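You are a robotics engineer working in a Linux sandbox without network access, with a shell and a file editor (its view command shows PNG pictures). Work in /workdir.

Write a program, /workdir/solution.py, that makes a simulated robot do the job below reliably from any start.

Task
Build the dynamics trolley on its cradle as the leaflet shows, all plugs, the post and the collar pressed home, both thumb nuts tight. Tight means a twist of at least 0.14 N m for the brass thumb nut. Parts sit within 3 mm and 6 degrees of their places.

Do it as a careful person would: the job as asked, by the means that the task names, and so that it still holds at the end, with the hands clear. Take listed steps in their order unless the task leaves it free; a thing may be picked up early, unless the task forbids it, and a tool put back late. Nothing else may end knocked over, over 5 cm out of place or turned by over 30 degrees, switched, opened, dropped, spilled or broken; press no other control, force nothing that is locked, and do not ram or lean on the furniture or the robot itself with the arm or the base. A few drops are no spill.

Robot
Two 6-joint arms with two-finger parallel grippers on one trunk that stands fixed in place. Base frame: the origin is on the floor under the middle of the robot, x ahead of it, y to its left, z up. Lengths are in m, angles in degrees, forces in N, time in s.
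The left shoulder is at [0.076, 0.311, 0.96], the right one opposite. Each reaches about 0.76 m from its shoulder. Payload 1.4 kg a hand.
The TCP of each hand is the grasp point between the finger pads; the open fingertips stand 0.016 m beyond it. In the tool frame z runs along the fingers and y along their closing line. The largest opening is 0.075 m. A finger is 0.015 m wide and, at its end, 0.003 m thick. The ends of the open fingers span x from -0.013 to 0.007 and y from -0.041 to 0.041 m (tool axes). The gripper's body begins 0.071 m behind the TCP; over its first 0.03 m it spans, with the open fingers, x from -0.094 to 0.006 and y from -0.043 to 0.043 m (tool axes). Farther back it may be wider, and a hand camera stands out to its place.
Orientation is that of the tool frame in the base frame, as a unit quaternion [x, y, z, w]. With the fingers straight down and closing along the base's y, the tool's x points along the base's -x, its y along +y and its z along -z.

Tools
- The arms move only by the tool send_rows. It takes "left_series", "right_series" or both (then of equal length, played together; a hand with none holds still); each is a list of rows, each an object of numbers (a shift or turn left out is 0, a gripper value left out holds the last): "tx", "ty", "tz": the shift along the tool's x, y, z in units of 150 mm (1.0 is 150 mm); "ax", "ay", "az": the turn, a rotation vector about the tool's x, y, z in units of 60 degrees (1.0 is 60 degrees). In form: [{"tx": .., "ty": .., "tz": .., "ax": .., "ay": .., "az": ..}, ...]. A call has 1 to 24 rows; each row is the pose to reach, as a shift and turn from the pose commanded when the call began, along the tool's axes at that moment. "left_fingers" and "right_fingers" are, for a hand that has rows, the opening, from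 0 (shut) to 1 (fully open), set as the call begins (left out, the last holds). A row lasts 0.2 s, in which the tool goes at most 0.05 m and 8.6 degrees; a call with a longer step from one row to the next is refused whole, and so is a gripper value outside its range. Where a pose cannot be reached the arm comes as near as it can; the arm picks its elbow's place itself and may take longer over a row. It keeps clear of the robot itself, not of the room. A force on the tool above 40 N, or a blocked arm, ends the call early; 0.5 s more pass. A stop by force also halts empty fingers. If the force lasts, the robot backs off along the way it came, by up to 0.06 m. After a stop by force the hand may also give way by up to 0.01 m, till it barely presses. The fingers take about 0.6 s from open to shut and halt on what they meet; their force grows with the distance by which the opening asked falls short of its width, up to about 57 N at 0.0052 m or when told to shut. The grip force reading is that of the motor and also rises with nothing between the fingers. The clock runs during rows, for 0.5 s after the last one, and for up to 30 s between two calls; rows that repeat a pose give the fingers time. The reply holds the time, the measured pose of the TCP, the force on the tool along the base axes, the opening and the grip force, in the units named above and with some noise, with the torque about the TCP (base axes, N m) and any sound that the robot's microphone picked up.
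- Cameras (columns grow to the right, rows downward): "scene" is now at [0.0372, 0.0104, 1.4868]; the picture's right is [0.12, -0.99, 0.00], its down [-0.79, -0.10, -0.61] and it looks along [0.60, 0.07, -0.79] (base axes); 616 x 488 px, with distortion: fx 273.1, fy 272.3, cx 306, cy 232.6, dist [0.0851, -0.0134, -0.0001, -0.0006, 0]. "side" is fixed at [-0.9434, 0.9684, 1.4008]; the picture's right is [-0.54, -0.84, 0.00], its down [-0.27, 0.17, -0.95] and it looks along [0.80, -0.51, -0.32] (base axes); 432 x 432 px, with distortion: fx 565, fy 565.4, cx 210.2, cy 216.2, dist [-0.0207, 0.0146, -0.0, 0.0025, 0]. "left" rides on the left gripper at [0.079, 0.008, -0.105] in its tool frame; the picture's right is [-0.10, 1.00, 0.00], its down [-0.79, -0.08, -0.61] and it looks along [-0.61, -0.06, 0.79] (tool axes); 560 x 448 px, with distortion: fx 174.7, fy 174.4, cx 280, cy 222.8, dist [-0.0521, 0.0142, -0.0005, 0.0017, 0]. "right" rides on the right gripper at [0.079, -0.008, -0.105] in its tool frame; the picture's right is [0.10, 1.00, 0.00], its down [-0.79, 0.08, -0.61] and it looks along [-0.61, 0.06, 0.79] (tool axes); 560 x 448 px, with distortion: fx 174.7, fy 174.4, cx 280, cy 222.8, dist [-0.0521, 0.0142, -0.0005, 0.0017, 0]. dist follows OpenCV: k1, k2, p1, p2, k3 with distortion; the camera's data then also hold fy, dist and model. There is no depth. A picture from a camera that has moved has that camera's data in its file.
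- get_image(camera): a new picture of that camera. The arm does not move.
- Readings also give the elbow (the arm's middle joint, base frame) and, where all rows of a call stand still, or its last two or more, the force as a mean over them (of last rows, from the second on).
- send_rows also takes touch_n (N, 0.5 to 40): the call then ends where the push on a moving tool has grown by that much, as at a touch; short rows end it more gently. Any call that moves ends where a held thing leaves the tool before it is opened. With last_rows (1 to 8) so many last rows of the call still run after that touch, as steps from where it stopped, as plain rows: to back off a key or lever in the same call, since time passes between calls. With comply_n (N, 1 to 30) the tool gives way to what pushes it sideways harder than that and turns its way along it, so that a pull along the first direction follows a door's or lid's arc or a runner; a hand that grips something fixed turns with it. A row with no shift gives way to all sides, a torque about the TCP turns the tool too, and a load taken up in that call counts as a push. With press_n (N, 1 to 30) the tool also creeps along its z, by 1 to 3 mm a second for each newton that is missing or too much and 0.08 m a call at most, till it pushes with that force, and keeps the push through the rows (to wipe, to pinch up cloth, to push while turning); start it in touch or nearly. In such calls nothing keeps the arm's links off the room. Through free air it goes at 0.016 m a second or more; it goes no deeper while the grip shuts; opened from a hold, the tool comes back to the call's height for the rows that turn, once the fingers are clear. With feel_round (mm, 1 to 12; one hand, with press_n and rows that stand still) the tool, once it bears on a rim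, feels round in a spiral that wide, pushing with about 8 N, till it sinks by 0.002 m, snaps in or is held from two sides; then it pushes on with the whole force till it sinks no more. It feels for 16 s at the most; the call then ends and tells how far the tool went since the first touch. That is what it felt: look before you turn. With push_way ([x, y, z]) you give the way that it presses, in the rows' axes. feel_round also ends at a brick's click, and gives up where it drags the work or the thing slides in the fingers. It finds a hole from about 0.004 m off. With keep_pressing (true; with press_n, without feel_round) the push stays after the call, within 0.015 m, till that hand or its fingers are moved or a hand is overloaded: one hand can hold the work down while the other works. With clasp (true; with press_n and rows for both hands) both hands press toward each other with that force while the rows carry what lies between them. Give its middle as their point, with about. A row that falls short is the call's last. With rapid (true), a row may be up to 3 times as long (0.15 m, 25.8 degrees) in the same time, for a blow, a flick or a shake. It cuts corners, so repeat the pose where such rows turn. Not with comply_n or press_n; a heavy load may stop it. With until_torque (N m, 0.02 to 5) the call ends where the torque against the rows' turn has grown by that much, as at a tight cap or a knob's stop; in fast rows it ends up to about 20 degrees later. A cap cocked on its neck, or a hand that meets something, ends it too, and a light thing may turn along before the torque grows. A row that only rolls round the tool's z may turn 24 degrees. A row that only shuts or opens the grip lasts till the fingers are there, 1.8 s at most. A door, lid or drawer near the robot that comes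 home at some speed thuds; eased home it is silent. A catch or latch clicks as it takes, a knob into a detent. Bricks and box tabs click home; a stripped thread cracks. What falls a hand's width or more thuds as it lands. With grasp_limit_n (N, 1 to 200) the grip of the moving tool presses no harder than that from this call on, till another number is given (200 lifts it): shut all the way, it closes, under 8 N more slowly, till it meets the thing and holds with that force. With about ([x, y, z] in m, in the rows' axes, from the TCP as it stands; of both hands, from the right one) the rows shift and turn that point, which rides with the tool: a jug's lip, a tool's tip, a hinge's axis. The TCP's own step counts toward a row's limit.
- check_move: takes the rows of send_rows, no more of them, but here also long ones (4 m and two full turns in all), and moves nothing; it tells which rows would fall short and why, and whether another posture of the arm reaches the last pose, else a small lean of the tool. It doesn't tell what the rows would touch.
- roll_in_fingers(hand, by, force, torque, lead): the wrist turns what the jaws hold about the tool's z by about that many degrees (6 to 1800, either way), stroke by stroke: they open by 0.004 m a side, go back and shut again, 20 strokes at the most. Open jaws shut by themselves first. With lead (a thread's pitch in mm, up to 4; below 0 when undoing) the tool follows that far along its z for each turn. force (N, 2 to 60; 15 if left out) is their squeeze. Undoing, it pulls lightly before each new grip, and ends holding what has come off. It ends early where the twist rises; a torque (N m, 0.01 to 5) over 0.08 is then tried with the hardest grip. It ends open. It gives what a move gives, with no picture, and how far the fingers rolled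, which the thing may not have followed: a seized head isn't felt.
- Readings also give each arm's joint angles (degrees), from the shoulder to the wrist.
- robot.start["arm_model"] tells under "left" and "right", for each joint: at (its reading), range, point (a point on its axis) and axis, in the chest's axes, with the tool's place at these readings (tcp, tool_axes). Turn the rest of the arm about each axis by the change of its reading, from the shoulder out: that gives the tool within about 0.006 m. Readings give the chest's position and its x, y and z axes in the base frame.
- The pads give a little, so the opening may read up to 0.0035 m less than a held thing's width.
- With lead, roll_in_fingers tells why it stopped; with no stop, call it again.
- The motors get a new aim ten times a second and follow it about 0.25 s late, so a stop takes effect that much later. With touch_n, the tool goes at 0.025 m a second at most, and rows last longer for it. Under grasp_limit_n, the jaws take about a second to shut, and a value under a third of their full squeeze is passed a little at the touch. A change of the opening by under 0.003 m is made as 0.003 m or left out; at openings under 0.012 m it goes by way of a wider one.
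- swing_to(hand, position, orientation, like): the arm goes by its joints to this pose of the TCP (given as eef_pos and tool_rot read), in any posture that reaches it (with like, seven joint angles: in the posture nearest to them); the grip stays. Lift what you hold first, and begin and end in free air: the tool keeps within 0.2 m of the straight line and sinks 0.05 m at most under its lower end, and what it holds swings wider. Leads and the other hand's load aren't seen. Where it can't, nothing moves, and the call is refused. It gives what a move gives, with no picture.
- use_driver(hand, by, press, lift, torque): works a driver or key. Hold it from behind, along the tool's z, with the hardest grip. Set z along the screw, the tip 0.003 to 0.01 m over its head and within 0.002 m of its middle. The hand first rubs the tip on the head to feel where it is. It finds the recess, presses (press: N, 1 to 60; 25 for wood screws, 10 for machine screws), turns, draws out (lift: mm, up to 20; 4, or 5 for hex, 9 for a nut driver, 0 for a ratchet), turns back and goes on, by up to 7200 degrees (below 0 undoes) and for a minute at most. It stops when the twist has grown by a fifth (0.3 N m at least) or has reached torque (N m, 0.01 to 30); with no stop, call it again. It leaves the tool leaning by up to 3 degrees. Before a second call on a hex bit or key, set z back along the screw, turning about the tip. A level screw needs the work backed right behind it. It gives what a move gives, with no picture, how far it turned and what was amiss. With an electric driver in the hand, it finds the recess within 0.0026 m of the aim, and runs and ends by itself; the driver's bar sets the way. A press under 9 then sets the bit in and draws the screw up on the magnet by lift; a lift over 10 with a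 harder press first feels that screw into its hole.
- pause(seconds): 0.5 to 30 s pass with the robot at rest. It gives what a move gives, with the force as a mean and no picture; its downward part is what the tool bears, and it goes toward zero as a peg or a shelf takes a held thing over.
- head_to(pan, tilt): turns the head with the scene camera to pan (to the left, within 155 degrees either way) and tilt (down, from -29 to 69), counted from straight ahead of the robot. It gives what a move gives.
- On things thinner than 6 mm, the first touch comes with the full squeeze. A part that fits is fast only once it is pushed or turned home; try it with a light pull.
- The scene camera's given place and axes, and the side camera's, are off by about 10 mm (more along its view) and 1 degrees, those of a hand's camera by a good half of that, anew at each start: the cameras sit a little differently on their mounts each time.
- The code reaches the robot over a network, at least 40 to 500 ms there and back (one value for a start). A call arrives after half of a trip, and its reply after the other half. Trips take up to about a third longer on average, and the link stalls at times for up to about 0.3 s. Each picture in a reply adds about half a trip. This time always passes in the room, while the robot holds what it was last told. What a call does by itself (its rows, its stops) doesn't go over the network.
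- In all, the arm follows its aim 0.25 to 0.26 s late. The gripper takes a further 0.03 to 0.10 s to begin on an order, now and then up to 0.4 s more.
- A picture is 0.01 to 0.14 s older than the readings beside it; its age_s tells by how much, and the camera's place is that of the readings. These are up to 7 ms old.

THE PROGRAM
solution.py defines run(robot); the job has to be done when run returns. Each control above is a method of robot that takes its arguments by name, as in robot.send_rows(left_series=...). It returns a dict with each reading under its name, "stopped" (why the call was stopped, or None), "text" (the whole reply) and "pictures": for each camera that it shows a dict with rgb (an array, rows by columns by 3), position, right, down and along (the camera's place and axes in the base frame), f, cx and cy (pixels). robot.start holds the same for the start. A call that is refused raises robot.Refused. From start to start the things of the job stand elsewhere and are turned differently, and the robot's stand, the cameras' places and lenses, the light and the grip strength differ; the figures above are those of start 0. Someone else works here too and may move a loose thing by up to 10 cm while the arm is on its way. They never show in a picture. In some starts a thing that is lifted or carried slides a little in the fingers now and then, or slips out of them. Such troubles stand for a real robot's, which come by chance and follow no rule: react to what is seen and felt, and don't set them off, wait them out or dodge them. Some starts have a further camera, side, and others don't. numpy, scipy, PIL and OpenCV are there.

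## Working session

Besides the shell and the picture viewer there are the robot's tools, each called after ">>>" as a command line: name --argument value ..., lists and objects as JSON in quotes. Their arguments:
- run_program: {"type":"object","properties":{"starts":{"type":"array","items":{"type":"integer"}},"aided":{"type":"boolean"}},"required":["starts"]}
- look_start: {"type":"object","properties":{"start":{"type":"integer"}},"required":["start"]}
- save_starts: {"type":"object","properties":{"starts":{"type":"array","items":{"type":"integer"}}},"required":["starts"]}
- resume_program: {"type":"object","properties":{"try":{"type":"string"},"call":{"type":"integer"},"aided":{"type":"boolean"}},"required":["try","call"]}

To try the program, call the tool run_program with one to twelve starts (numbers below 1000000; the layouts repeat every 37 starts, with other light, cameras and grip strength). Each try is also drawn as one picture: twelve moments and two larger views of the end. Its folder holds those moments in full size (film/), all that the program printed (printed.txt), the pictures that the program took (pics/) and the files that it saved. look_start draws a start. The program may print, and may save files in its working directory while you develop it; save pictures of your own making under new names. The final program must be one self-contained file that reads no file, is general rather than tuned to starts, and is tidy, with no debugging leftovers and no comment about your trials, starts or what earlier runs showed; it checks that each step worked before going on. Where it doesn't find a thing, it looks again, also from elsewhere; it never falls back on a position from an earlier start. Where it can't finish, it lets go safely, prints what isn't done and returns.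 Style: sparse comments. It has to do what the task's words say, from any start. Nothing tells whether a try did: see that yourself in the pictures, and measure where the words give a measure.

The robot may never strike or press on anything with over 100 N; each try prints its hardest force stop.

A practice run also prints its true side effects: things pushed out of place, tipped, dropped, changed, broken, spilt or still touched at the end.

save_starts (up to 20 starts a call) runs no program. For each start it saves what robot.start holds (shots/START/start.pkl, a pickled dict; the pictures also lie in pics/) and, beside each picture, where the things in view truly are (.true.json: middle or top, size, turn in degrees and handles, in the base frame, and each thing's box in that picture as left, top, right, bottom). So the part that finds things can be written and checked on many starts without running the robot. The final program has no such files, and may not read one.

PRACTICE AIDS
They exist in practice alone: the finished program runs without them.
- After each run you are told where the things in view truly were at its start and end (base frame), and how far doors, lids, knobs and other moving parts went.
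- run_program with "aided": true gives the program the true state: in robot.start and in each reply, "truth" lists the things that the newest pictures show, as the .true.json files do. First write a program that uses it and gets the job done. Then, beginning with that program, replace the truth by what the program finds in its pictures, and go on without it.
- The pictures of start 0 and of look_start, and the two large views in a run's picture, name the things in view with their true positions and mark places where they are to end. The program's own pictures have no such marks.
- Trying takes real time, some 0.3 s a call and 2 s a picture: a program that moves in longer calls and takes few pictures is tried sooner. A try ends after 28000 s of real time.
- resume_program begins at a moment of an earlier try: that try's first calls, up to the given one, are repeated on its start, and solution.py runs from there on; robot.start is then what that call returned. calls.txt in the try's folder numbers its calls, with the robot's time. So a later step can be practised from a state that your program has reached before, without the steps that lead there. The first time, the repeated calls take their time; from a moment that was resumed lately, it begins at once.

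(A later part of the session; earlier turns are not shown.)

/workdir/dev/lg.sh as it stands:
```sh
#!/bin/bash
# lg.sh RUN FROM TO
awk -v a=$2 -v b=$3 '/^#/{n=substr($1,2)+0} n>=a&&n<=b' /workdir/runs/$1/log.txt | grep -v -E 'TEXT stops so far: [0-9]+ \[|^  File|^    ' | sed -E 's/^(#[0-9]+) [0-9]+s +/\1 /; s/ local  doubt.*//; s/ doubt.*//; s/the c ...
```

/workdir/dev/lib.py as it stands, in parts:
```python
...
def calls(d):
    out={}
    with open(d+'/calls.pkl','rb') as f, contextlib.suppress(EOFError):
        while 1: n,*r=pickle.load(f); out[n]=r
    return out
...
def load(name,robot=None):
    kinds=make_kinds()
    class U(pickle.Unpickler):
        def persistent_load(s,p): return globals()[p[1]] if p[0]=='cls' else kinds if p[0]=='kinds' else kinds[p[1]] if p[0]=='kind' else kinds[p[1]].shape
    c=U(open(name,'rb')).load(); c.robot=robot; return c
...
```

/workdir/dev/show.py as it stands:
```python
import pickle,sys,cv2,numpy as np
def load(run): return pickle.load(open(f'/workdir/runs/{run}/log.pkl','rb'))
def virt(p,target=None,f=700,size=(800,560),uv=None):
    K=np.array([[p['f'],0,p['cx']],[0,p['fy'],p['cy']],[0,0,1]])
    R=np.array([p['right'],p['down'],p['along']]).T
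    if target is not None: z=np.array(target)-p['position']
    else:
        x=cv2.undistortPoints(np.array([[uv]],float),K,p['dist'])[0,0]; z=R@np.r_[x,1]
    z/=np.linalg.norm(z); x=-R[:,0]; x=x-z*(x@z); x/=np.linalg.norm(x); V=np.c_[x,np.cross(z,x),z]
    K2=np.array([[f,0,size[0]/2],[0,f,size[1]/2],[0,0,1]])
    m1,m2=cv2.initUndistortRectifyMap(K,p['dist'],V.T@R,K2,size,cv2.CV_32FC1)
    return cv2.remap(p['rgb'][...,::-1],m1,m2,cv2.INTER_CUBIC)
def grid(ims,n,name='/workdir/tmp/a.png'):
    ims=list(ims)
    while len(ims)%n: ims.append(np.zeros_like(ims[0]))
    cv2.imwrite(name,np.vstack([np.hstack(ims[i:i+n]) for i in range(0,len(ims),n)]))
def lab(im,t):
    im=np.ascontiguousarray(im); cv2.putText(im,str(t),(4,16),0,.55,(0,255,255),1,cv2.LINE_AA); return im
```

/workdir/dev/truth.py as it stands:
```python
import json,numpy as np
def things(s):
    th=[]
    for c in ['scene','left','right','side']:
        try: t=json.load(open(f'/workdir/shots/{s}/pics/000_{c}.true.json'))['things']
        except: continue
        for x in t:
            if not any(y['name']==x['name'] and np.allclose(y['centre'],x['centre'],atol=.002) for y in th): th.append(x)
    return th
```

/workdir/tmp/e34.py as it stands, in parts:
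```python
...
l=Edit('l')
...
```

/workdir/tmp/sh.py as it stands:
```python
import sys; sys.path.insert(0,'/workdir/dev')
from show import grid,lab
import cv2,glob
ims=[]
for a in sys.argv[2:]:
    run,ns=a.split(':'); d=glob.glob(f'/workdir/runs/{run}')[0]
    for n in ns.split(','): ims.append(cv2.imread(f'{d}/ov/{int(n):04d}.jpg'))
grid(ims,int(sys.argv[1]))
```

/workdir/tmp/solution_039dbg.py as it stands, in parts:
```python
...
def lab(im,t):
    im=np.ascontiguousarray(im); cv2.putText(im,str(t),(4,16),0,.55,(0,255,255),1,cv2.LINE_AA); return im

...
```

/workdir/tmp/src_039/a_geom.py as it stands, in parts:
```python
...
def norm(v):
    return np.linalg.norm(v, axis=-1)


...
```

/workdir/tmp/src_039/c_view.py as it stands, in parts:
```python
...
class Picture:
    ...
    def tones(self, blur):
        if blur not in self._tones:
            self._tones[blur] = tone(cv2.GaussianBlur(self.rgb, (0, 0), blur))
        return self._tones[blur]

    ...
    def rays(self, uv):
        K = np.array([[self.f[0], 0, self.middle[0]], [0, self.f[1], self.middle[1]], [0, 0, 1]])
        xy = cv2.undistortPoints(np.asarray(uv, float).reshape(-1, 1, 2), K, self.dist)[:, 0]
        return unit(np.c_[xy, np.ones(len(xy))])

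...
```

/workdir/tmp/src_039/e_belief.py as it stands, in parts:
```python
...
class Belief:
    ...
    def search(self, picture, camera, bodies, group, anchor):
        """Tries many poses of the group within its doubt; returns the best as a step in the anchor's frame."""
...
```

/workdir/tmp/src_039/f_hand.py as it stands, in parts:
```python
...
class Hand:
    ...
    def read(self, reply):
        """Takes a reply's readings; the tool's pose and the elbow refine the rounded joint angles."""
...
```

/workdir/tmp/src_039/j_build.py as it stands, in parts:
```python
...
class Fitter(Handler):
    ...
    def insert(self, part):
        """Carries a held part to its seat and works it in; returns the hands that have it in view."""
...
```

View /workdir/tmp/a.png

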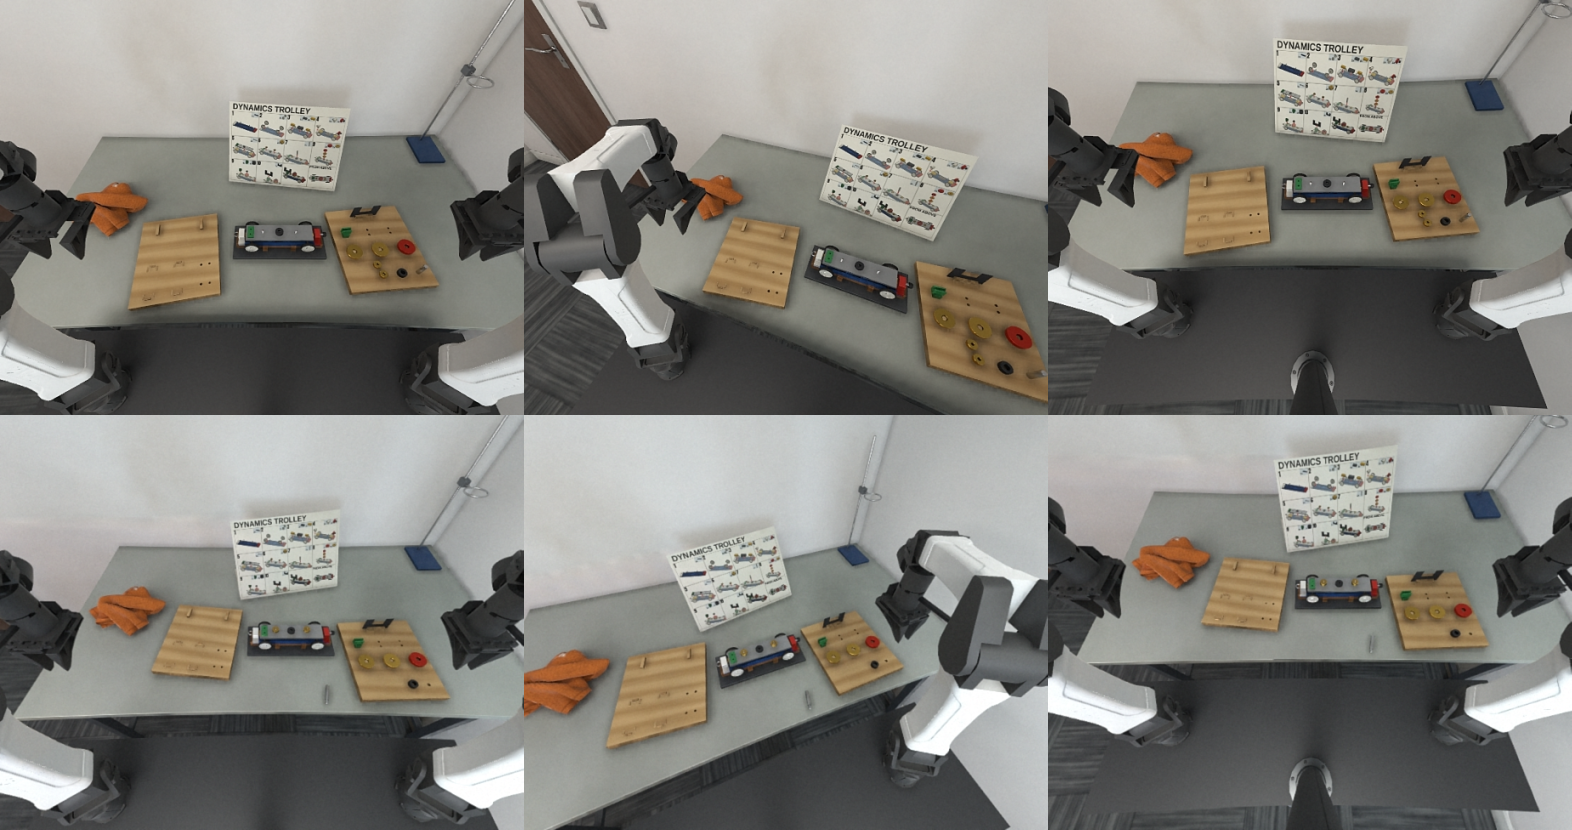

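```bash
cd /workdir/tmp && cat > df3.py <<'E'
import sys; sys.path.insert(0,'/workdir/dev')
from lib import *
run='039_start235'; L=calls('/workdir/runs/'+run)
get=lambda n:Picture(pickle.load(open(f'/workdir/runs/{run}/raw/{n:04d}.pkl','rb'))['pictures']['scene'])
P0=get(6)
for n,v in L.items():
    if v[0]=='head_to' and (v[1]['pan'],v[1]['tilt'])==(0,52) and n>6:
        P=get(n+1); m=norm(P.tones(0.7)-P0.tones(0.7))[315:360,330:425]; m=np.maximum(m-0.06,0)
        y,x=np.mgrid[315:360,330:425]; uv=np.array([(m*x).sum(),(m*y).sum()])/m.sum()
        r=P.stated[:3,:3]@P.rays(uv)[0]; p=P.stated[:3,3]+r*(746-P.stated[2,3])/r[2]
        print(n,v[2]['time_s'],uv,p,m.max())
for n in range(1615,1642): print(n,L[n][0],round(L[n][2].get('time_s',0)),L[n][2].get('right_eef_pos'),L[n][2].get('right_opening'),L[n][2].get('heard'))
E
python3 df3.py; python3 sh.py 3 039_start235:1290,1370,1435,1628,1630,1632
```

```text
1647 2859.0 [384.28 328.01] [ 298.7  -206.73  746.  ] 0.16467752
1675 2923.9 [383.71 328.89] [ 295.69 -204.44  746.  ] 0.16037624
1704 2995.5 [384.18 342.66] [ 259.36 -199.47  746.  ] 0.15567616
1734 3077.5 [380.26 344.03] [ 255.53 -189.25  746.  ] 0.17685908
1765 3157.5 [382.48 344.66] [ 253.76 -194.24  746.  ] 0.17644486
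1797 3241.8 [385.15 342.06] [ 261.71 -201.79  746.  ] 0.16479653
1615 send_rows 2788 [0.4839, -0.0974, 0.8547] 0.0106 None
1616 send_rows 2789 [0.4843, -0.097, 0.8543] 0.0106 None
1617 send_rows 2790 [0.4843, -0.0969, 0.8542] 0.0106 None
1618 send_rows 2791 [0.4842, -0.0969, 0.8541] 0.0106 None
1619 send_rows 2794 [0.484, -0.0968, 0.854] 0.0106 None
1620 send_rows 2796 [0.4829, -0.0971, 0.875] 0.0106 None
1621 send_rows 2802 [0.3191, -0.2041, 0.8016] 0.0106 None
1622 send_rows 2804 [0.3189, -0.2042, 0.767] 0.0106 None
1623 send_rows 2806 [0.3195, -0.2029, 0.7665] 0.0285 None
1624 send_rows 2808 [0.3167, -0.2002, 0.8048] 0.0285 None
1625 send_rows 2814 [0.317, -0.1997, 0.8051] 0.0285 None
1626 send_rows 2818 [0.3173, -0.1995, 0.8054] 0.0285 None
1627 send_rows 2823 [0.34, -0.1682, 0.8134] 0.0285 None
1628 get_image 0 None None None
1629 send_rows 2827 [0.3225, -0.1518, 0.7987] 0.0285 None
1630 get_image 0 None None None
1631 send_rows 2833 [0.3157, -0.2088, 0.8446] 0.0285 None
1632 get_image 0 None None None
1633 send_rows 2836 [0.3181, -0.2083, 0.8206] 0.0285 None
1634 get_image 0 None None None
1635 send_rows 2838 [0.3161, -0.2091, 0.8192] 0.0285 None
1636 send_rows 2841 [0.3186, -0.2088, 0.7852] 0.0285 None
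1637 send_rows 2842 [0.3142, -0.2099, 0.7843] 0.0285 None
1638 send_rows 2843 [0.3177, -0.2092, 0.7861] 0.0285 None
1639 send_rows 2845 [0.3189, -0.2088, 0.7878] 0.0285 None
1640 send_rows 2846 [0.3185, -0.2088, 0.7877] 0.0285 None
1641 send_rows 2847 [0.3185, -0.2079, 0.7878] 0.0 None
```

View /workdir/tmp/a.png

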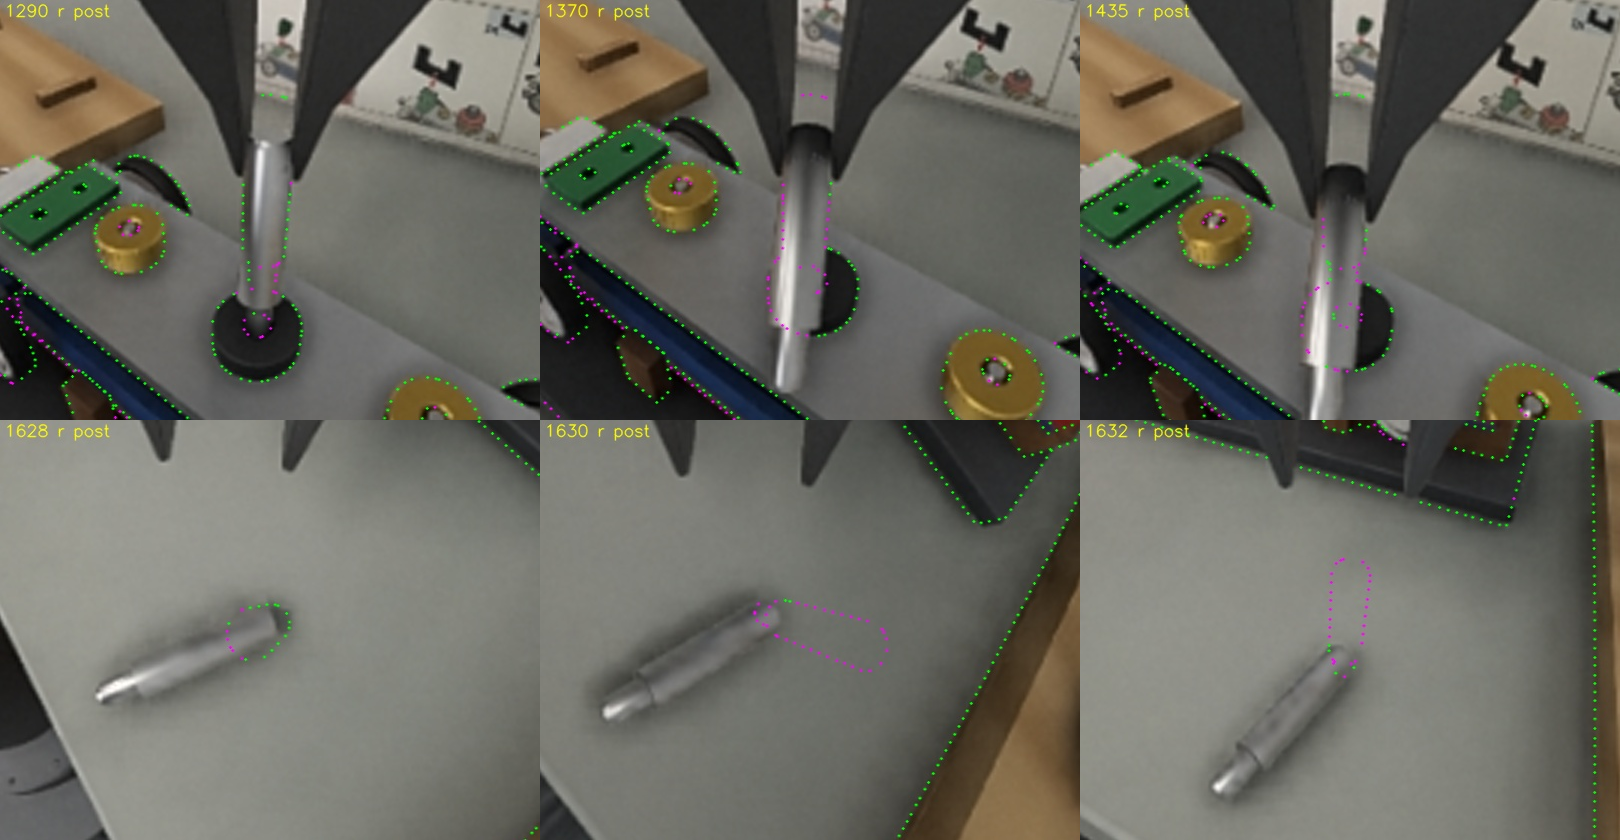

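```bash
cd /workdir/tmp && cat > df4.py <<'E'
import sys; sys.path.insert(0,'/workdir/dev')
from lib import *
ims=[]
for run in ('039_start246','036_start149','036_start153','037_start188'):
    L=calls('/workdir/runs/'+run)
    log=open(f'/workdir/runs/{run}/log.txt').read().split('\n')
    k=next(i for i,l in enumerate(log) if 'TROUBLE' in l and ('not where' in l or 'missed the ballast' in l)); n=int(log[k].split()[0][1:])
    print(run,log[k][:90]); print('\n'.join(l[:100] for l in log[k-6:k]))
    cam='left' if '188' in run else 'right'
    ns=[m for m,v in L.items() if v[0]=='get_image' and v[1]['camera']==cam and m<=n]
    print(ns[-8:])
    for m in (ns[-6],ns[-3],ns[-2],ns[-1]):
        f=f'/workdir/runs/{run}/raw/{m:04d}.pkl'
        if not os.path.exists(f): ims.append(np.zeros((314,392,3),np.uint8)); continue
        P=Picture(pickle.load(open(f,'rb'))['pictures'][cam])
        ims.append(lab(cv2.rotate(cv2.resize(np.clip(P.rgb[...,::-1],0,255).astype(np.uint8),None,fx=.7,fy=.7,interpolation=cv2.INTER_AREA),cv2.ROTATE_180),f'{run[-3:]} {m}'))
grid(ims,4)
E
python3 df4.py; grep -h "TRUTH" ../runs/0{27,28,33}_*/log.txt | cut -c1-120 | head -40
```

```text
039_start246 #431 740s TROUBLE Trouble the nut is not where it was approach1839<grasp1842<pick_up2492<b
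#427 726s   look r cradle 0.56
#427 726s   locate lr 0.66 moved [-1.0 0.6 -0.8][0.7 -0.2 0.1] T? 
#427 726s REVIEW deck 0.66 [0.4 1.1 -0.3]1 T?
#429 735s DONE 7 deck cpu 76
#429 735s PLAN nut 2.4 [('r', 21, 10)] 2s
#431 740s   look r board 0.85 nut 0.00
[352, 358, 361, 383, 408, 411, 427, 431]
036_start149 #520 884s TROUBLE Trouble the nut is not where it was approach1802<grasp1808<pick_up2438<b
#517 872s   look r cradle 0.69
#517 872s   locate lr 0.68 moved [-0.1 0.4 1.3][0.4 -0.4 -0.3] T? 
#517 872s REVIEW deck 0.68 [-1.1 0.8 -0.5]0 T?
#518 879s DONE 7 deck cpu 61
#518 879s PLAN nut 2.0 [('r', 21, 0)] 1s
#520 884s   look r board 0.80 nut -0.00
[446, 451, 454, 476, 501, 504, 517, 520]
036_start153 #2187 3012s TROUBLE Trouble the nut is not where it was approach1802<grasp1808<pick_up2438
#2184 3009s    TEXT stops so far: 1, the hardest at 46 N [3.6 2.5 -1.1]
#2185 3009s   look r cradle 0.54 nut 0.20
#2185 3009s   pins nut kept
#2185 3009s PLAN nut 1.9 [('r', 21, 14)] 1s
#2186 3012s    TEXT stops so far: 1, the hardest at 46 N [3.5 -2.1 -2.3]
#2187 3012s   look r cradle 0.52 nut 0.18
[1852, 1934, 1937, 2020, 2093, 2183, 2185, 2187]
037_start188 #198 331s TROUBLE Trouble the left fingers missed the ballast shut1781<close_on1804<close_
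#187 312s DONE 1 wheel set cpu 25
#187 312s PLAN ballast 1.5 [('l', 60, 10)] 1s
#189 318s   look l board 0.81 ballast 0.64
#191 320s   look l board 0.80 ballast -0.05
#197 329s   settle 2.02 in 4
#198 331s   closed 0.0/60.0 [0.4 -0.9 0.5][0.0 0.3 -0.1]
[157, 164, 167, 177, 180, 184, 189, 191]
#15 28s   TRUTH axle keeper [-49 75 -15] [0.313, 0.451, 0.749] 100.0 90
#15 28s   TRUTH axle keeper [17 -76 -15] [0.379, 0.3, 0.749] 6.0 90
#15 29s   TRUTH axle keeper [-56 -26 -15] [0.243, 0.181, 0.749] 71.0 90
#487 831s   TRUTH brass thumb nut [-1 -1 -10] [0.424, -0.164, 0.769] 176.0 0
#15 34s   TRUTH wheel set [-10 1 0] [0.479, 0.347, 0.785] -96.0 2
#15 34s   TRUTH ballast block [-10 1 -0] [0.587, 0.32, 0.772] -96.0 0
#15 34s   TRUTH trolley deck [-10 1 -1] [0.645, 0.254, 0.779] -96.0 0
#15 34s   TRUTH brass mass [-9 -1 0] [0.545, -0.368, 0.776] 177.0 0
#15 34s   TRUTH timing card [-9 -1 -1] [0.68, -0.375, 0.789] -93.0 0
#15 34s   TRUTH axle keeper [-73 11 -15] [0.371, 0.202, 0.749] -114.0 90
#15 34s   TRUTH axle keeper [-10 2 -0] [0.493, 0.186, 0.764] -96.0 0
#15 34s   TRUTH mass post [-10 -1 -1] [0.465, -0.449, 0.778] 177.0 0
#15 34s   TRUTH grip collar [-9 -1 -1] [0.468, -0.399, 0.769] 177.0 0
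#15 34s   TRUTH card clip [-9 -1 -0] [0.619, -0.287, 0.773] -93.0 0
#15 34s   TRUTH red buffer [-9 -1 -0] [0.611, -0.446, 0.766] -93.0 0
#18 48s   TRUTH red mass [-9 -3 -1] [0.541, -0.448, 0.777] 177.0 0
#20 50s   TRUTH brass thumb nut [-9 -3 -0] [0.471, -0.344, 0.769] 177.0 0
#15 28s   TRUTH axle keeper [23 -59 -14] [0.344, 0.25, 0.749] -165.0 90
#15 27s   TRUTH axle keeper [12 -73 -15] [0.473, 0.27, 0.749] 29.0 90
#15 35s   TRUTH axle keeper [77 -58 -15] [0.58, 0.121, 0.749] 31.0 90
#1095 2204s   TRUTH brass thumb nut [-9 -1 5] [0.58, -0.103, 0.822] -133.0 11
#1095 2204s   TRUTH mass post [-10 -0 5] [0.577, -0.053, 0.843] -121.0 12
#1101 2224s   TRUTH wheel set [-34 2 10] [0.556, 0.04, 0.796] -86.0 56
#1101 2224s   TRUTH ballast block [-20 2 7] [0.57, -0.048, 0.795] 99.0 1
#1101 2224s   TRUTH trolley deck [-19 3 6] [0.571, -0.048, 0.818] -81.0 1
#1101 2224s   TRUTH brass thumb nut [-28 2 7] [0.562, 0.004, 0.825] -159.0 1
#1101 2224s   TRUTH axle keeper [-34 2 10] [0.556, 0.04, 0.801] -81.0 3
#1101 2224s   TRUTH brass thumb nut [-10 3 6] [0.579, -0.099, 0.823] -124.0 1
#1101 2224s   TRUTH mass post [-6 -5 5] [0.586, -0.059, 0.87] -53.0 9
#1102 2224s   TRUTH brass thumb nut [-28 2 7] [0.562, 0.004, 0.825] -159.0 1
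#1102 2224s   TRUTH brass thumb nut [-10 3 6] [0.579, -0.099, 0.823] -124.0 1
#1104 2229s   TRUTH brass thumb nut [-28 2 7] [0.562, 0.004, 0.825] -159.0 1
#1104 2229s   TRUTH brass thumb nut [-10 3 6] [0.579, -0.099, 0.823] -124.0 1
#1105 2229s   TRUTH brass thumb nut [-28 2 7] [0.562, 0.004, 0.825] -159.0 1
#1105 2229s   TRUTH brass thumb nut [-10 3 6] [0.579, -0.099, 0.823] -124.0 1
#1127 2269s   TRUTH brass thumb nut [-26 1 8] [0.564, 0.003, 0.826] -159.0 3
#1176 2370s   TRUTH mass post [-2 2 10] [0.395, -0.151, 0.77] -47.0 0
#1183 2381s   TRUTH red buffer [9 4 1] [0.596, -0.176, 0.796] -80.0 4
#15 27s   TRUTH axle keeper [9 227 -15] [0.403, 0.508, 0.749] -149.0 90
#15 27s   TRUTH axle keeper [95 -60 -15] [0.549, 0.221, 0.749] -167.0 90
```

View /workdir/tmp/a.png

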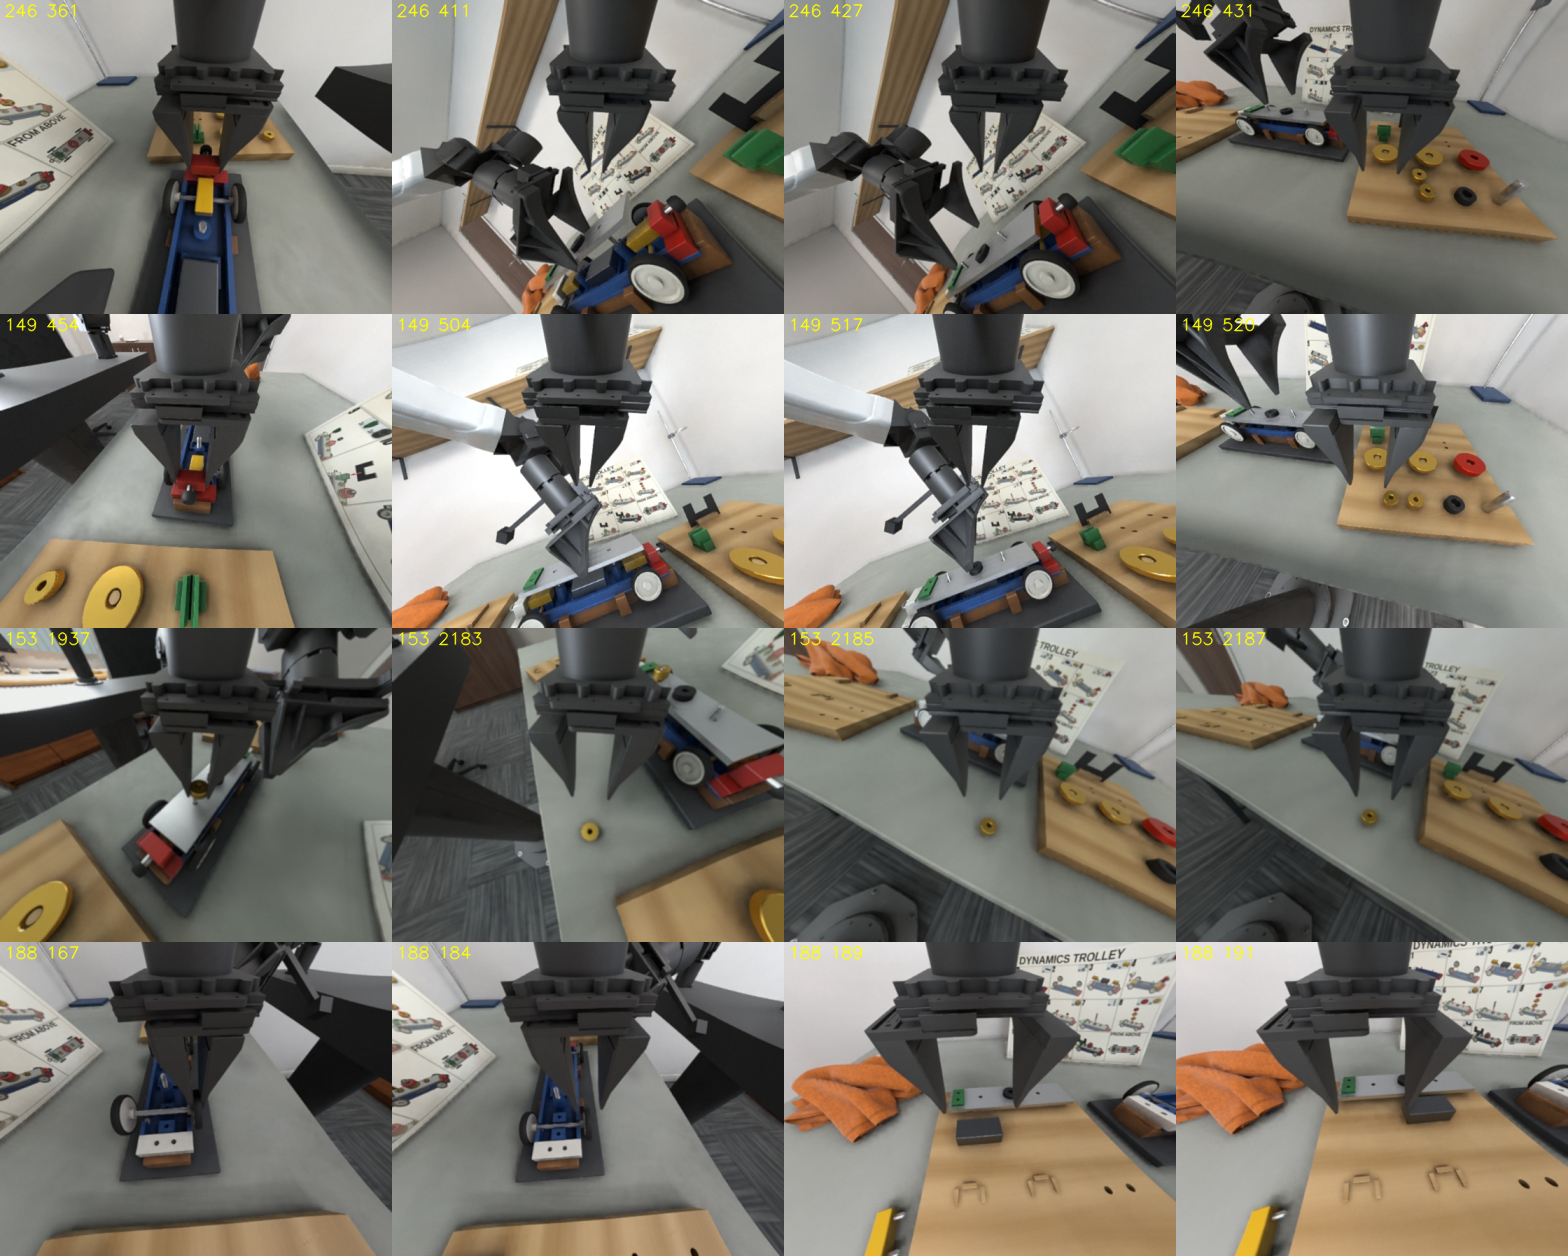

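```bash
cd /workdir && cat > tmp/sk2.py <<'E'
import glob,re,collections,numpy as np
trav=dict(zip(range(17),[8,8,8,10,10,10,10,17.7,5.8,5.8,13,46,39,32,10,21,16.4]))
names='wheel wheel ballast keeper keeper eye buffer deck nut nut post brass brass red clip collar card'.split()
D=collections.defaultdict(list)
for f in sorted(glob.glob('runs/03[3679]_*/log.txt')):
    k=0; prev=''
    for l in open(f):
        m=re.search(r'DONE (\d+)',l)
        if m: k=int(m[1])+1
        m=re.search(r'sunk \[(\S+) (\S+) (\S+)\]',l)
        if m and ' ready ' in prev and k<17:
            d=float(m[3])-trav[k]; D[names[k]].append(d)
            if d>3.5: print(f.split('/')[1],l.split()[0],names[k],round(d,1),end=' | ')
        prev=l
print()
for n,v in D.items(): print(n,len(v),np.percentile(v,[5,50,90,99,100]).round(1))
E
python3 tmp/sk2.py; for r in 039_start247 039_start251; do echo $r; grep -E "TROUBLE" runs/$r/log.txt | cut -c1-150; done
```

```text
033_start120 #1285 clip 3.6 | 033_start125 #181 ballast 3.6 | 033_start132 #1052 nut 3.9 | 033_start132 #1696 brass 4.7 | 037_start202 #1287 post 6.3 | 039_start235 #1190 post 21.0 | 039_start235 #1216 post 20.7 | 039_start235 #1242 post 20.6 | 039_start235 #1268 post 18.6 | 039_start235 #1299 post 9.2 | 039_start242 #839 deck 3.8 | 
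wheel 124 [-5.9 -2.8  0.   2.3  2.4]
ballast 43 [-1.9 -0.4  1.5  3.1  3.6]
keeper 172 [-3.4 -1.1  0.6  1.9  2.2]
eye 192 [-2.5 -0.9  0.4  1.5  3. ]
buffer 93 [-3.2 -1.3  0.9  2.2  2.3]
deck 63 [-6.6  0.6  2.   3.3  3.8]
nut 158 [-6.6  0.4  2.3  3.   3.9]
post 91 [-5.4 -1.9  1.1 20.7 21. ]
brass 85 [-9.6 -1.9  0.3  3.5  4.7]
red 46 [-7.  -2.1  0.6  1.2  1.4]
clip 66 [-3.  -1.   1.1  3.5  3.6]
collar 38 [-7.9 -2.8  0.3  1.2  1.3]
card 33 [-9.9 -4.1  0.1  1.5  1.9]
039_start247
#433 675s TROUBLE Trouble the keeper does not go in insert2108<bring2531<fit2597<act2746
#1548 2642s TROUBLE Trouble the right fingers missed the clip shut1802<close_on1825<close_on2783<grasp1842<pick_up2492<bring2523<fit2597<act2746
#1570 2680s TROUBLE Trouble the right fingers missed the clip shut1802<close_on1825<close_on2783<grasp1842<pick_up2492<bring2523<fit2597<act2746
#1590 2718s TROUBLE Trouble the right fingers missed the clip shut1802<close_on1825<close_on2783<grasp1842<pick_up2492<bring2523<fit2597<act2746
#1613 2759s TROUBLE Trouble the right fingers missed the clip shut1802<close_on1825<close_on2783<grasp1842<pick_up2492<bring2523<fit2597<act2746
#1635 2800s TROUBLE Trouble the right fingers missed the clip shut1802<close_on1825<close_on2783<grasp1842<pick_up2492<bring2523<fit2597<act2746
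039_start251
#742 932s TROUBLE Trouble the tow eye does not go in insert2108<bring2531<fit2597<act2746
#1053 1262s TROUBLE Trouble the tow eye does not go in insert2108<bring2531<fit2597<act2746
#1085 1312s TROUBLE Trouble the right fingers do not get to the tow eye close_on1824<close_on2783<grasp1842<pick_up2492<bring2523<fit2597<act2746
#1245 1516s TROUBLE Trouble the right arm has no free way travel1147<press_home2284<press_home2736<insert2102<bring2531<fit2597<act2746
#1531 1867s TROUBLE Trouble the right arm fell short send1076<follow1089<follow2742<sink2124<sink2720<lower2148<peck2172<insert2099<bring2531<fit2597<
```

```bash
cd /workdir && bash dev/lg.sh 039_start247 1530 1680 | grep -v -E 'ready|sunk|swept|ENTER' | head -70; cd tmp; ls ../runs/039_start247/ov | awk '$1>"1530" && $1<"1665"' | tr '\n' ' '
```

```text
#1530 HOME red mass True [-1.3 1.0 5.0]0 T? F[-1 -1 -1]
#1533 look r cradle 0.60
#1534 look l cradle -0.14
#1534 locate rl 0.70 moved [1.1 0.3 -3.3][0.5 1.0 -1.6] T? 
#1534 REVIEW red mass 0.70 [-0.4 0.4 0.7]1 T?
#1535 DONE 13 red mass cpu 138
#1535 PLAN clip 3.3 [('r', 14, 40)] 2s
#1538 look r board 0.52 clip 0.61
#1541 look r board 0.48 clip 0.57
#1548 closed 27.0/14.0 [0.5 0.7 1.1][-0.1 0 0.2]
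#1548 TROUBLE Trouble the right fingers missed the clip shut1802<close_on1825<close_on2783<grasp1842<pick_up2492<bring2523<fit2597<act2746
Fitting the clip, attempt 1: the right fingers missed the clip.
#1554 look r board 0.55 clip 0.65
#1556 look r board 0.66 clip 0.69
#1556 pins clip kept
#1556 PLAN clip 3.5 [('r', 14, 40)] 0s
#1559 look r board 0.53 clip 0.61
#1561 look r board 0.48 clip 0.57
#1566 settle 1.31 in 4
#1570 closed 27.0/14.0 [0.1 1.1 1.2][-0.1 0 0]
#1570 TROUBLE Trouble the right fingers missed the clip shut1802<close_on1825<close_on2783<grasp1842<pick_up2492<bring2523<fit2597<act2746
Fitting the clip, attempt 2: the right fingers missed the clip.
#1576 look r board 0.54 clip 0.64
#1578 look r board 0.76 clip 0.65
#1578 pins clip kept
#1578 PLAN clip 3.4 [('r', 14, 40)] 0s
#1581 look r board 0.50 clip 0.62
#1584 look r board 0.48 clip 0.57
#1590 closed 27.0/14.0 [0.7 0.4 -0.7][-0.1 0.2 0.3]
#1590 TROUBLE Trouble the right fingers missed the clip shut1802<close_on1825<close_on2783<grasp1842<pick_up2492<bring2523<fit2597<act2746
Fitting the clip, attempt 3: the right fingers missed the clip.
#1596 look r board 0.54 clip 0.65
#1598 look r board 0.76 clip 0.65
#1598 pins clip kept
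#1598 PLAN clip 3.8 [('r', 14, 40)] 0s
#1601 look r board 0.51 clip 0.62
#1604 look r board 0.47 clip 0.59
#1613 closed 27.0/14.0 [0.5 0.3 0.9][0 -0.1 -0.5]
#1613 TROUBLE Trouble the right fingers missed the clip shut1802<close_on1825<close_on2783<grasp1842<pick_up2492<bring2523<fit2597<act2746
Fitting the clip, attempt 4: the right fingers missed the clip.
#1619 look r board 0.54 clip 0.65
#1621 look r board 0.76 clip 0.66
#1621 pins clip kept
#1621 PLAN clip 3.7 [('r', 14, 40)] 0s
#1624 look r board 0.50 clip 0.63
#1627 look r board 0.48 clip 0.59
#1635 closed 26.5/14.0 [-0.8 1.0 0.8][-0.3 -0.4 0.6]
#1635 TROUBLE Trouble the right fingers missed the clip shut1802<close_on1825<close_on2783<grasp1842<pick_up2492<bring2523<fit2597<act2746
Fitting the clip, attempt 5: the right fingers missed the clip.
#1641 look r board 0.53 clip 0.63
#1643 look r board 0.76 clip 0.64
#1643 pins clip kept
#1643 PLAN clip 3.6 [('r', 28, 40)] 0s
#1646 look r board 0.50 clip 0.63
#1649 look r board 0.49 clip 0.59
#1652 closed 27.2/27.6 [-0.2 0.4 0.4][-0.4 -0.1 0.4]
#1653 look r board 0.48 clip 0.51
#1661 scan 0.59 T?
#1661 scan 0.59 T?
#1661 scan 0.38 T?
#1663 scan 0.59 T?
#1663 EXAMINE moved [0.5 -0.2 -0.4][-0.2 1.4 0.4] T? tilt 23 0.59
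#1671 locate rl 0.59 moved [0 0.2 0.5][-0.1 -0.7 -0.1] T? 
#1674 locate rl 0.57 moved [0.1 0 0][0.2 -0.7 0.2] T? 
#1680 settle 1.48 in 6
1533.jpg 1534.jpg 1538.jpg 1541.jpg 1554.jpg 1556.jpg 1559.jpg 1561.jpg 1576.jpg 1578.jpg 1581.jpg 1584.jpg 1596.jpg 1598.jpg 1601.jpg 1604.jpg 1619.jpg 1621.jpg 1624.jpg 1627.jpg 1641.jpg 1643.jpg 1646.jpg 1649.jpg 1653.jpg 1660.jpg 1661.jpg 1662.jpg 1663.jpg 
```

```bash
cd /workdir/tmp && cat z.py; python3 sh.py 3 039_start247:1538,1541,1554,1556,1653,1660; grep -h "PLAN clip" -A8 ../runs/03[679]*/log.txt | grep -E "PLAN clip|closed" | cut -c1-100 | head -70 | awk '{$1="";$2=""; printf "%s;", $0} /closed/{print ""}'
```

```text
import sys; sys.path.insert(0,'/workdir/dev')
from lib import *
run,ns=sys.argv[2].split(':')
zoom(run,[int(n) for n in ns.split(',')],int(sys.argv[1]),(170,110,370,310),2)
  PLAN clip 4.6 [('l', 30, 50)] 3s;  closed 29.4/29.6 [1.2 0.3 0.9][0.1 0.6 0.1];
  PLAN clip 1.3 [('r', 30, 20)] 2s;  closed 29.2/29.6 [1.1 0.3 -0.4][-0.1 0.2 0.0];
  PLAN clip 1.8 [('r', 30, 30)] 2s;  closed 29.3/29.6 [-1.6 -0.3 -0.8][0.2 -0.1 -0.1];
  PLAN clip 3.1 [('r', 14, 40)] 3s;  closed 12.9/14.0 [0.9 -0.3 -1.5][0.4 -0.1 -0.0];
  PLAN clip 4.4 [('l', 14, 40)] 2s;  closed 12.8/14.0 [0.7 -0.4 0.7][-0.2 0.3 0.1];
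  PLAN clip 10.8 [('r', 30, 50), ('l', 19, 60)] 2s;  closed 29.5/29.6 [-1.4 1.7 -0.9][0.4 -0.7 0.0];
  closed 18.7/19.2 [-0.3 -1.2 -0.1][0.1 -0.3 -0.5];
  PLAN clip 7.7 [('r', 30, 60)] 4s;  closed 29.0/29.6 [-0.6 -0.0 -0.7][-0.1 -0.3 0.1];
  PLAN clip 1.5 [('r', 30, 20)] 2s;  closed 29.4/29.6 [-0.6 0.3 -0.5][-0.2 -0.5 0.0];
  PLAN clip 5.0 [('r', 14, 50)] 3s;  closed 13.2/14.0 [-0.5 -0.6 -0.1][0.6 0.3 0.3];
  PLAN clip 6.2 [('r', 30, 50)] 3s;  closed 29.4/29.6 [-0.1 -0.9 0.6][0.0 -0.1 0.2];
  PLAN clip 4.8 [('l', 30, 50)] 2s;  closed 29.4/29.6 [0.7 1.1 0.8][0.1 -0.1 -0.0];
  PLAN clip 2.2 [('r', 30, 30)] 2s;  closed 29.4/29.6 [-0.3 0.4 0.2][0.0 -0.2 0.1];
  PLAN clip 7.8 [('r', 30, 60)] 3s;  closed 29.0/29.6 [-0.8 0.1 0.1][0.1 -0.2 -0.2];
  PLAN clip 3.5 [('l', 30, 40)] 2s;  closed 29.3/29.6 [-1.1 0.1 0.6][-0.4 0.2 0.2];
  PLAN clip 2.2 [('r', 30, 30)] 2s;  closed 29.4/29.6 [-0.1 -0.2 -0.7][-0.0 -0.2 0.2];
  PLAN clip 8.1 [('l', 30, 60)] 3s;  closed 29.2/29.6 [-0.9 -1.3 -0.5][0.2 0.0 -0.0];
  PLAN clip 4.6 [('l', 30, 50)] 5s;  closed 29.3/29.6 [3.8 -0.5 -0.2][0.6 -0.2 -0.0];
  PLAN clip 8.5 [('r', 30, 60)] 3s;  closed 28.8/29.6 [-0.9 -0.5 0.7][0.3 0.0 -0.0];
  PLAN clip 5.5 [('l', 30, 50)] 3s;  closed 29.4/29.6 [0.0 -0.3 -1.6][0.4 0.9 0.4];
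  PLAN clip 2.9 [('r', 30, 40)] 2s;  closed 29.2/29.6 [0.4 -0.9 0.6][0.1 -0.1 0.2];
  PLAN clip 7.9 [('r', 30, 60)] 3s;  closed 29.3/29.6 [0.3 -1.6 0.4][-0.5 0.1 0.3];
  PLAN clip 3.3 [('r', 14, 40)] 2s;  closed 13.1/14.0 [-0.3 0.8 -1.4][0.2 -0.4 0.1];
  PLAN clip 3.3 [('r', 14, 40)] 2s;  closed 27.0/14.0 [0.5 0.7 1.1][-0.1 -0.0 0.2];
  PLAN clip 3.5 [('r', 14, 40)] 0s;  closed 27.0/14.0 [0.1 1.1 1.2][-0.1 0.0 -0.0];
  PLAN clip 3.4 [('r', 14, 40)] 0s;  closed 27.0/14.0 [0.7 0.4 -0.7][-0.1 0.2 0.3];
  PLAN clip 3.8 [('r', 14, 40)] 0s;  closed 27.0/14.0 [0.5 0.3 0.9][-0.0 -0.1 -0.5];
  PLAN clip 3.7 [('r', 14, 40)] 0s;  closed 26.5/14.0 [-0.8 1.0 0.8][-0.3 -0.4 0.6];
  PLAN clip 3.6 [('r', 28, 40)] 0s;  closed 27.2/27.6 [-0.2 0.4 0.4][-0.4 -0.1 0.4];
  PLAN clip 1.3 [('r', 30, 20)] 2s;  closed 29.2/29.6 [-0.2 0.5 -0.2][0.0 -0.5 -0.0];
  PLAN clip 1.9 [('r', 30, 30)] 2s;  closed 29.2/29.6 [1.5 -1.5 1.4][-0.2 0.0 0.3];
  PLAN clip 2.7 [('r', 30, 40)] 2s;  closed 29.3/29.6 [-0.1 0.8 -0.2][0.0 -0.1 -0.0];
  PLAN clip 3.0 [('r', 30, 40)] 2s;  closed 29.3/29.6 [0.1 -0.0 -0.0][-0.3 -0.3 0.1];
```

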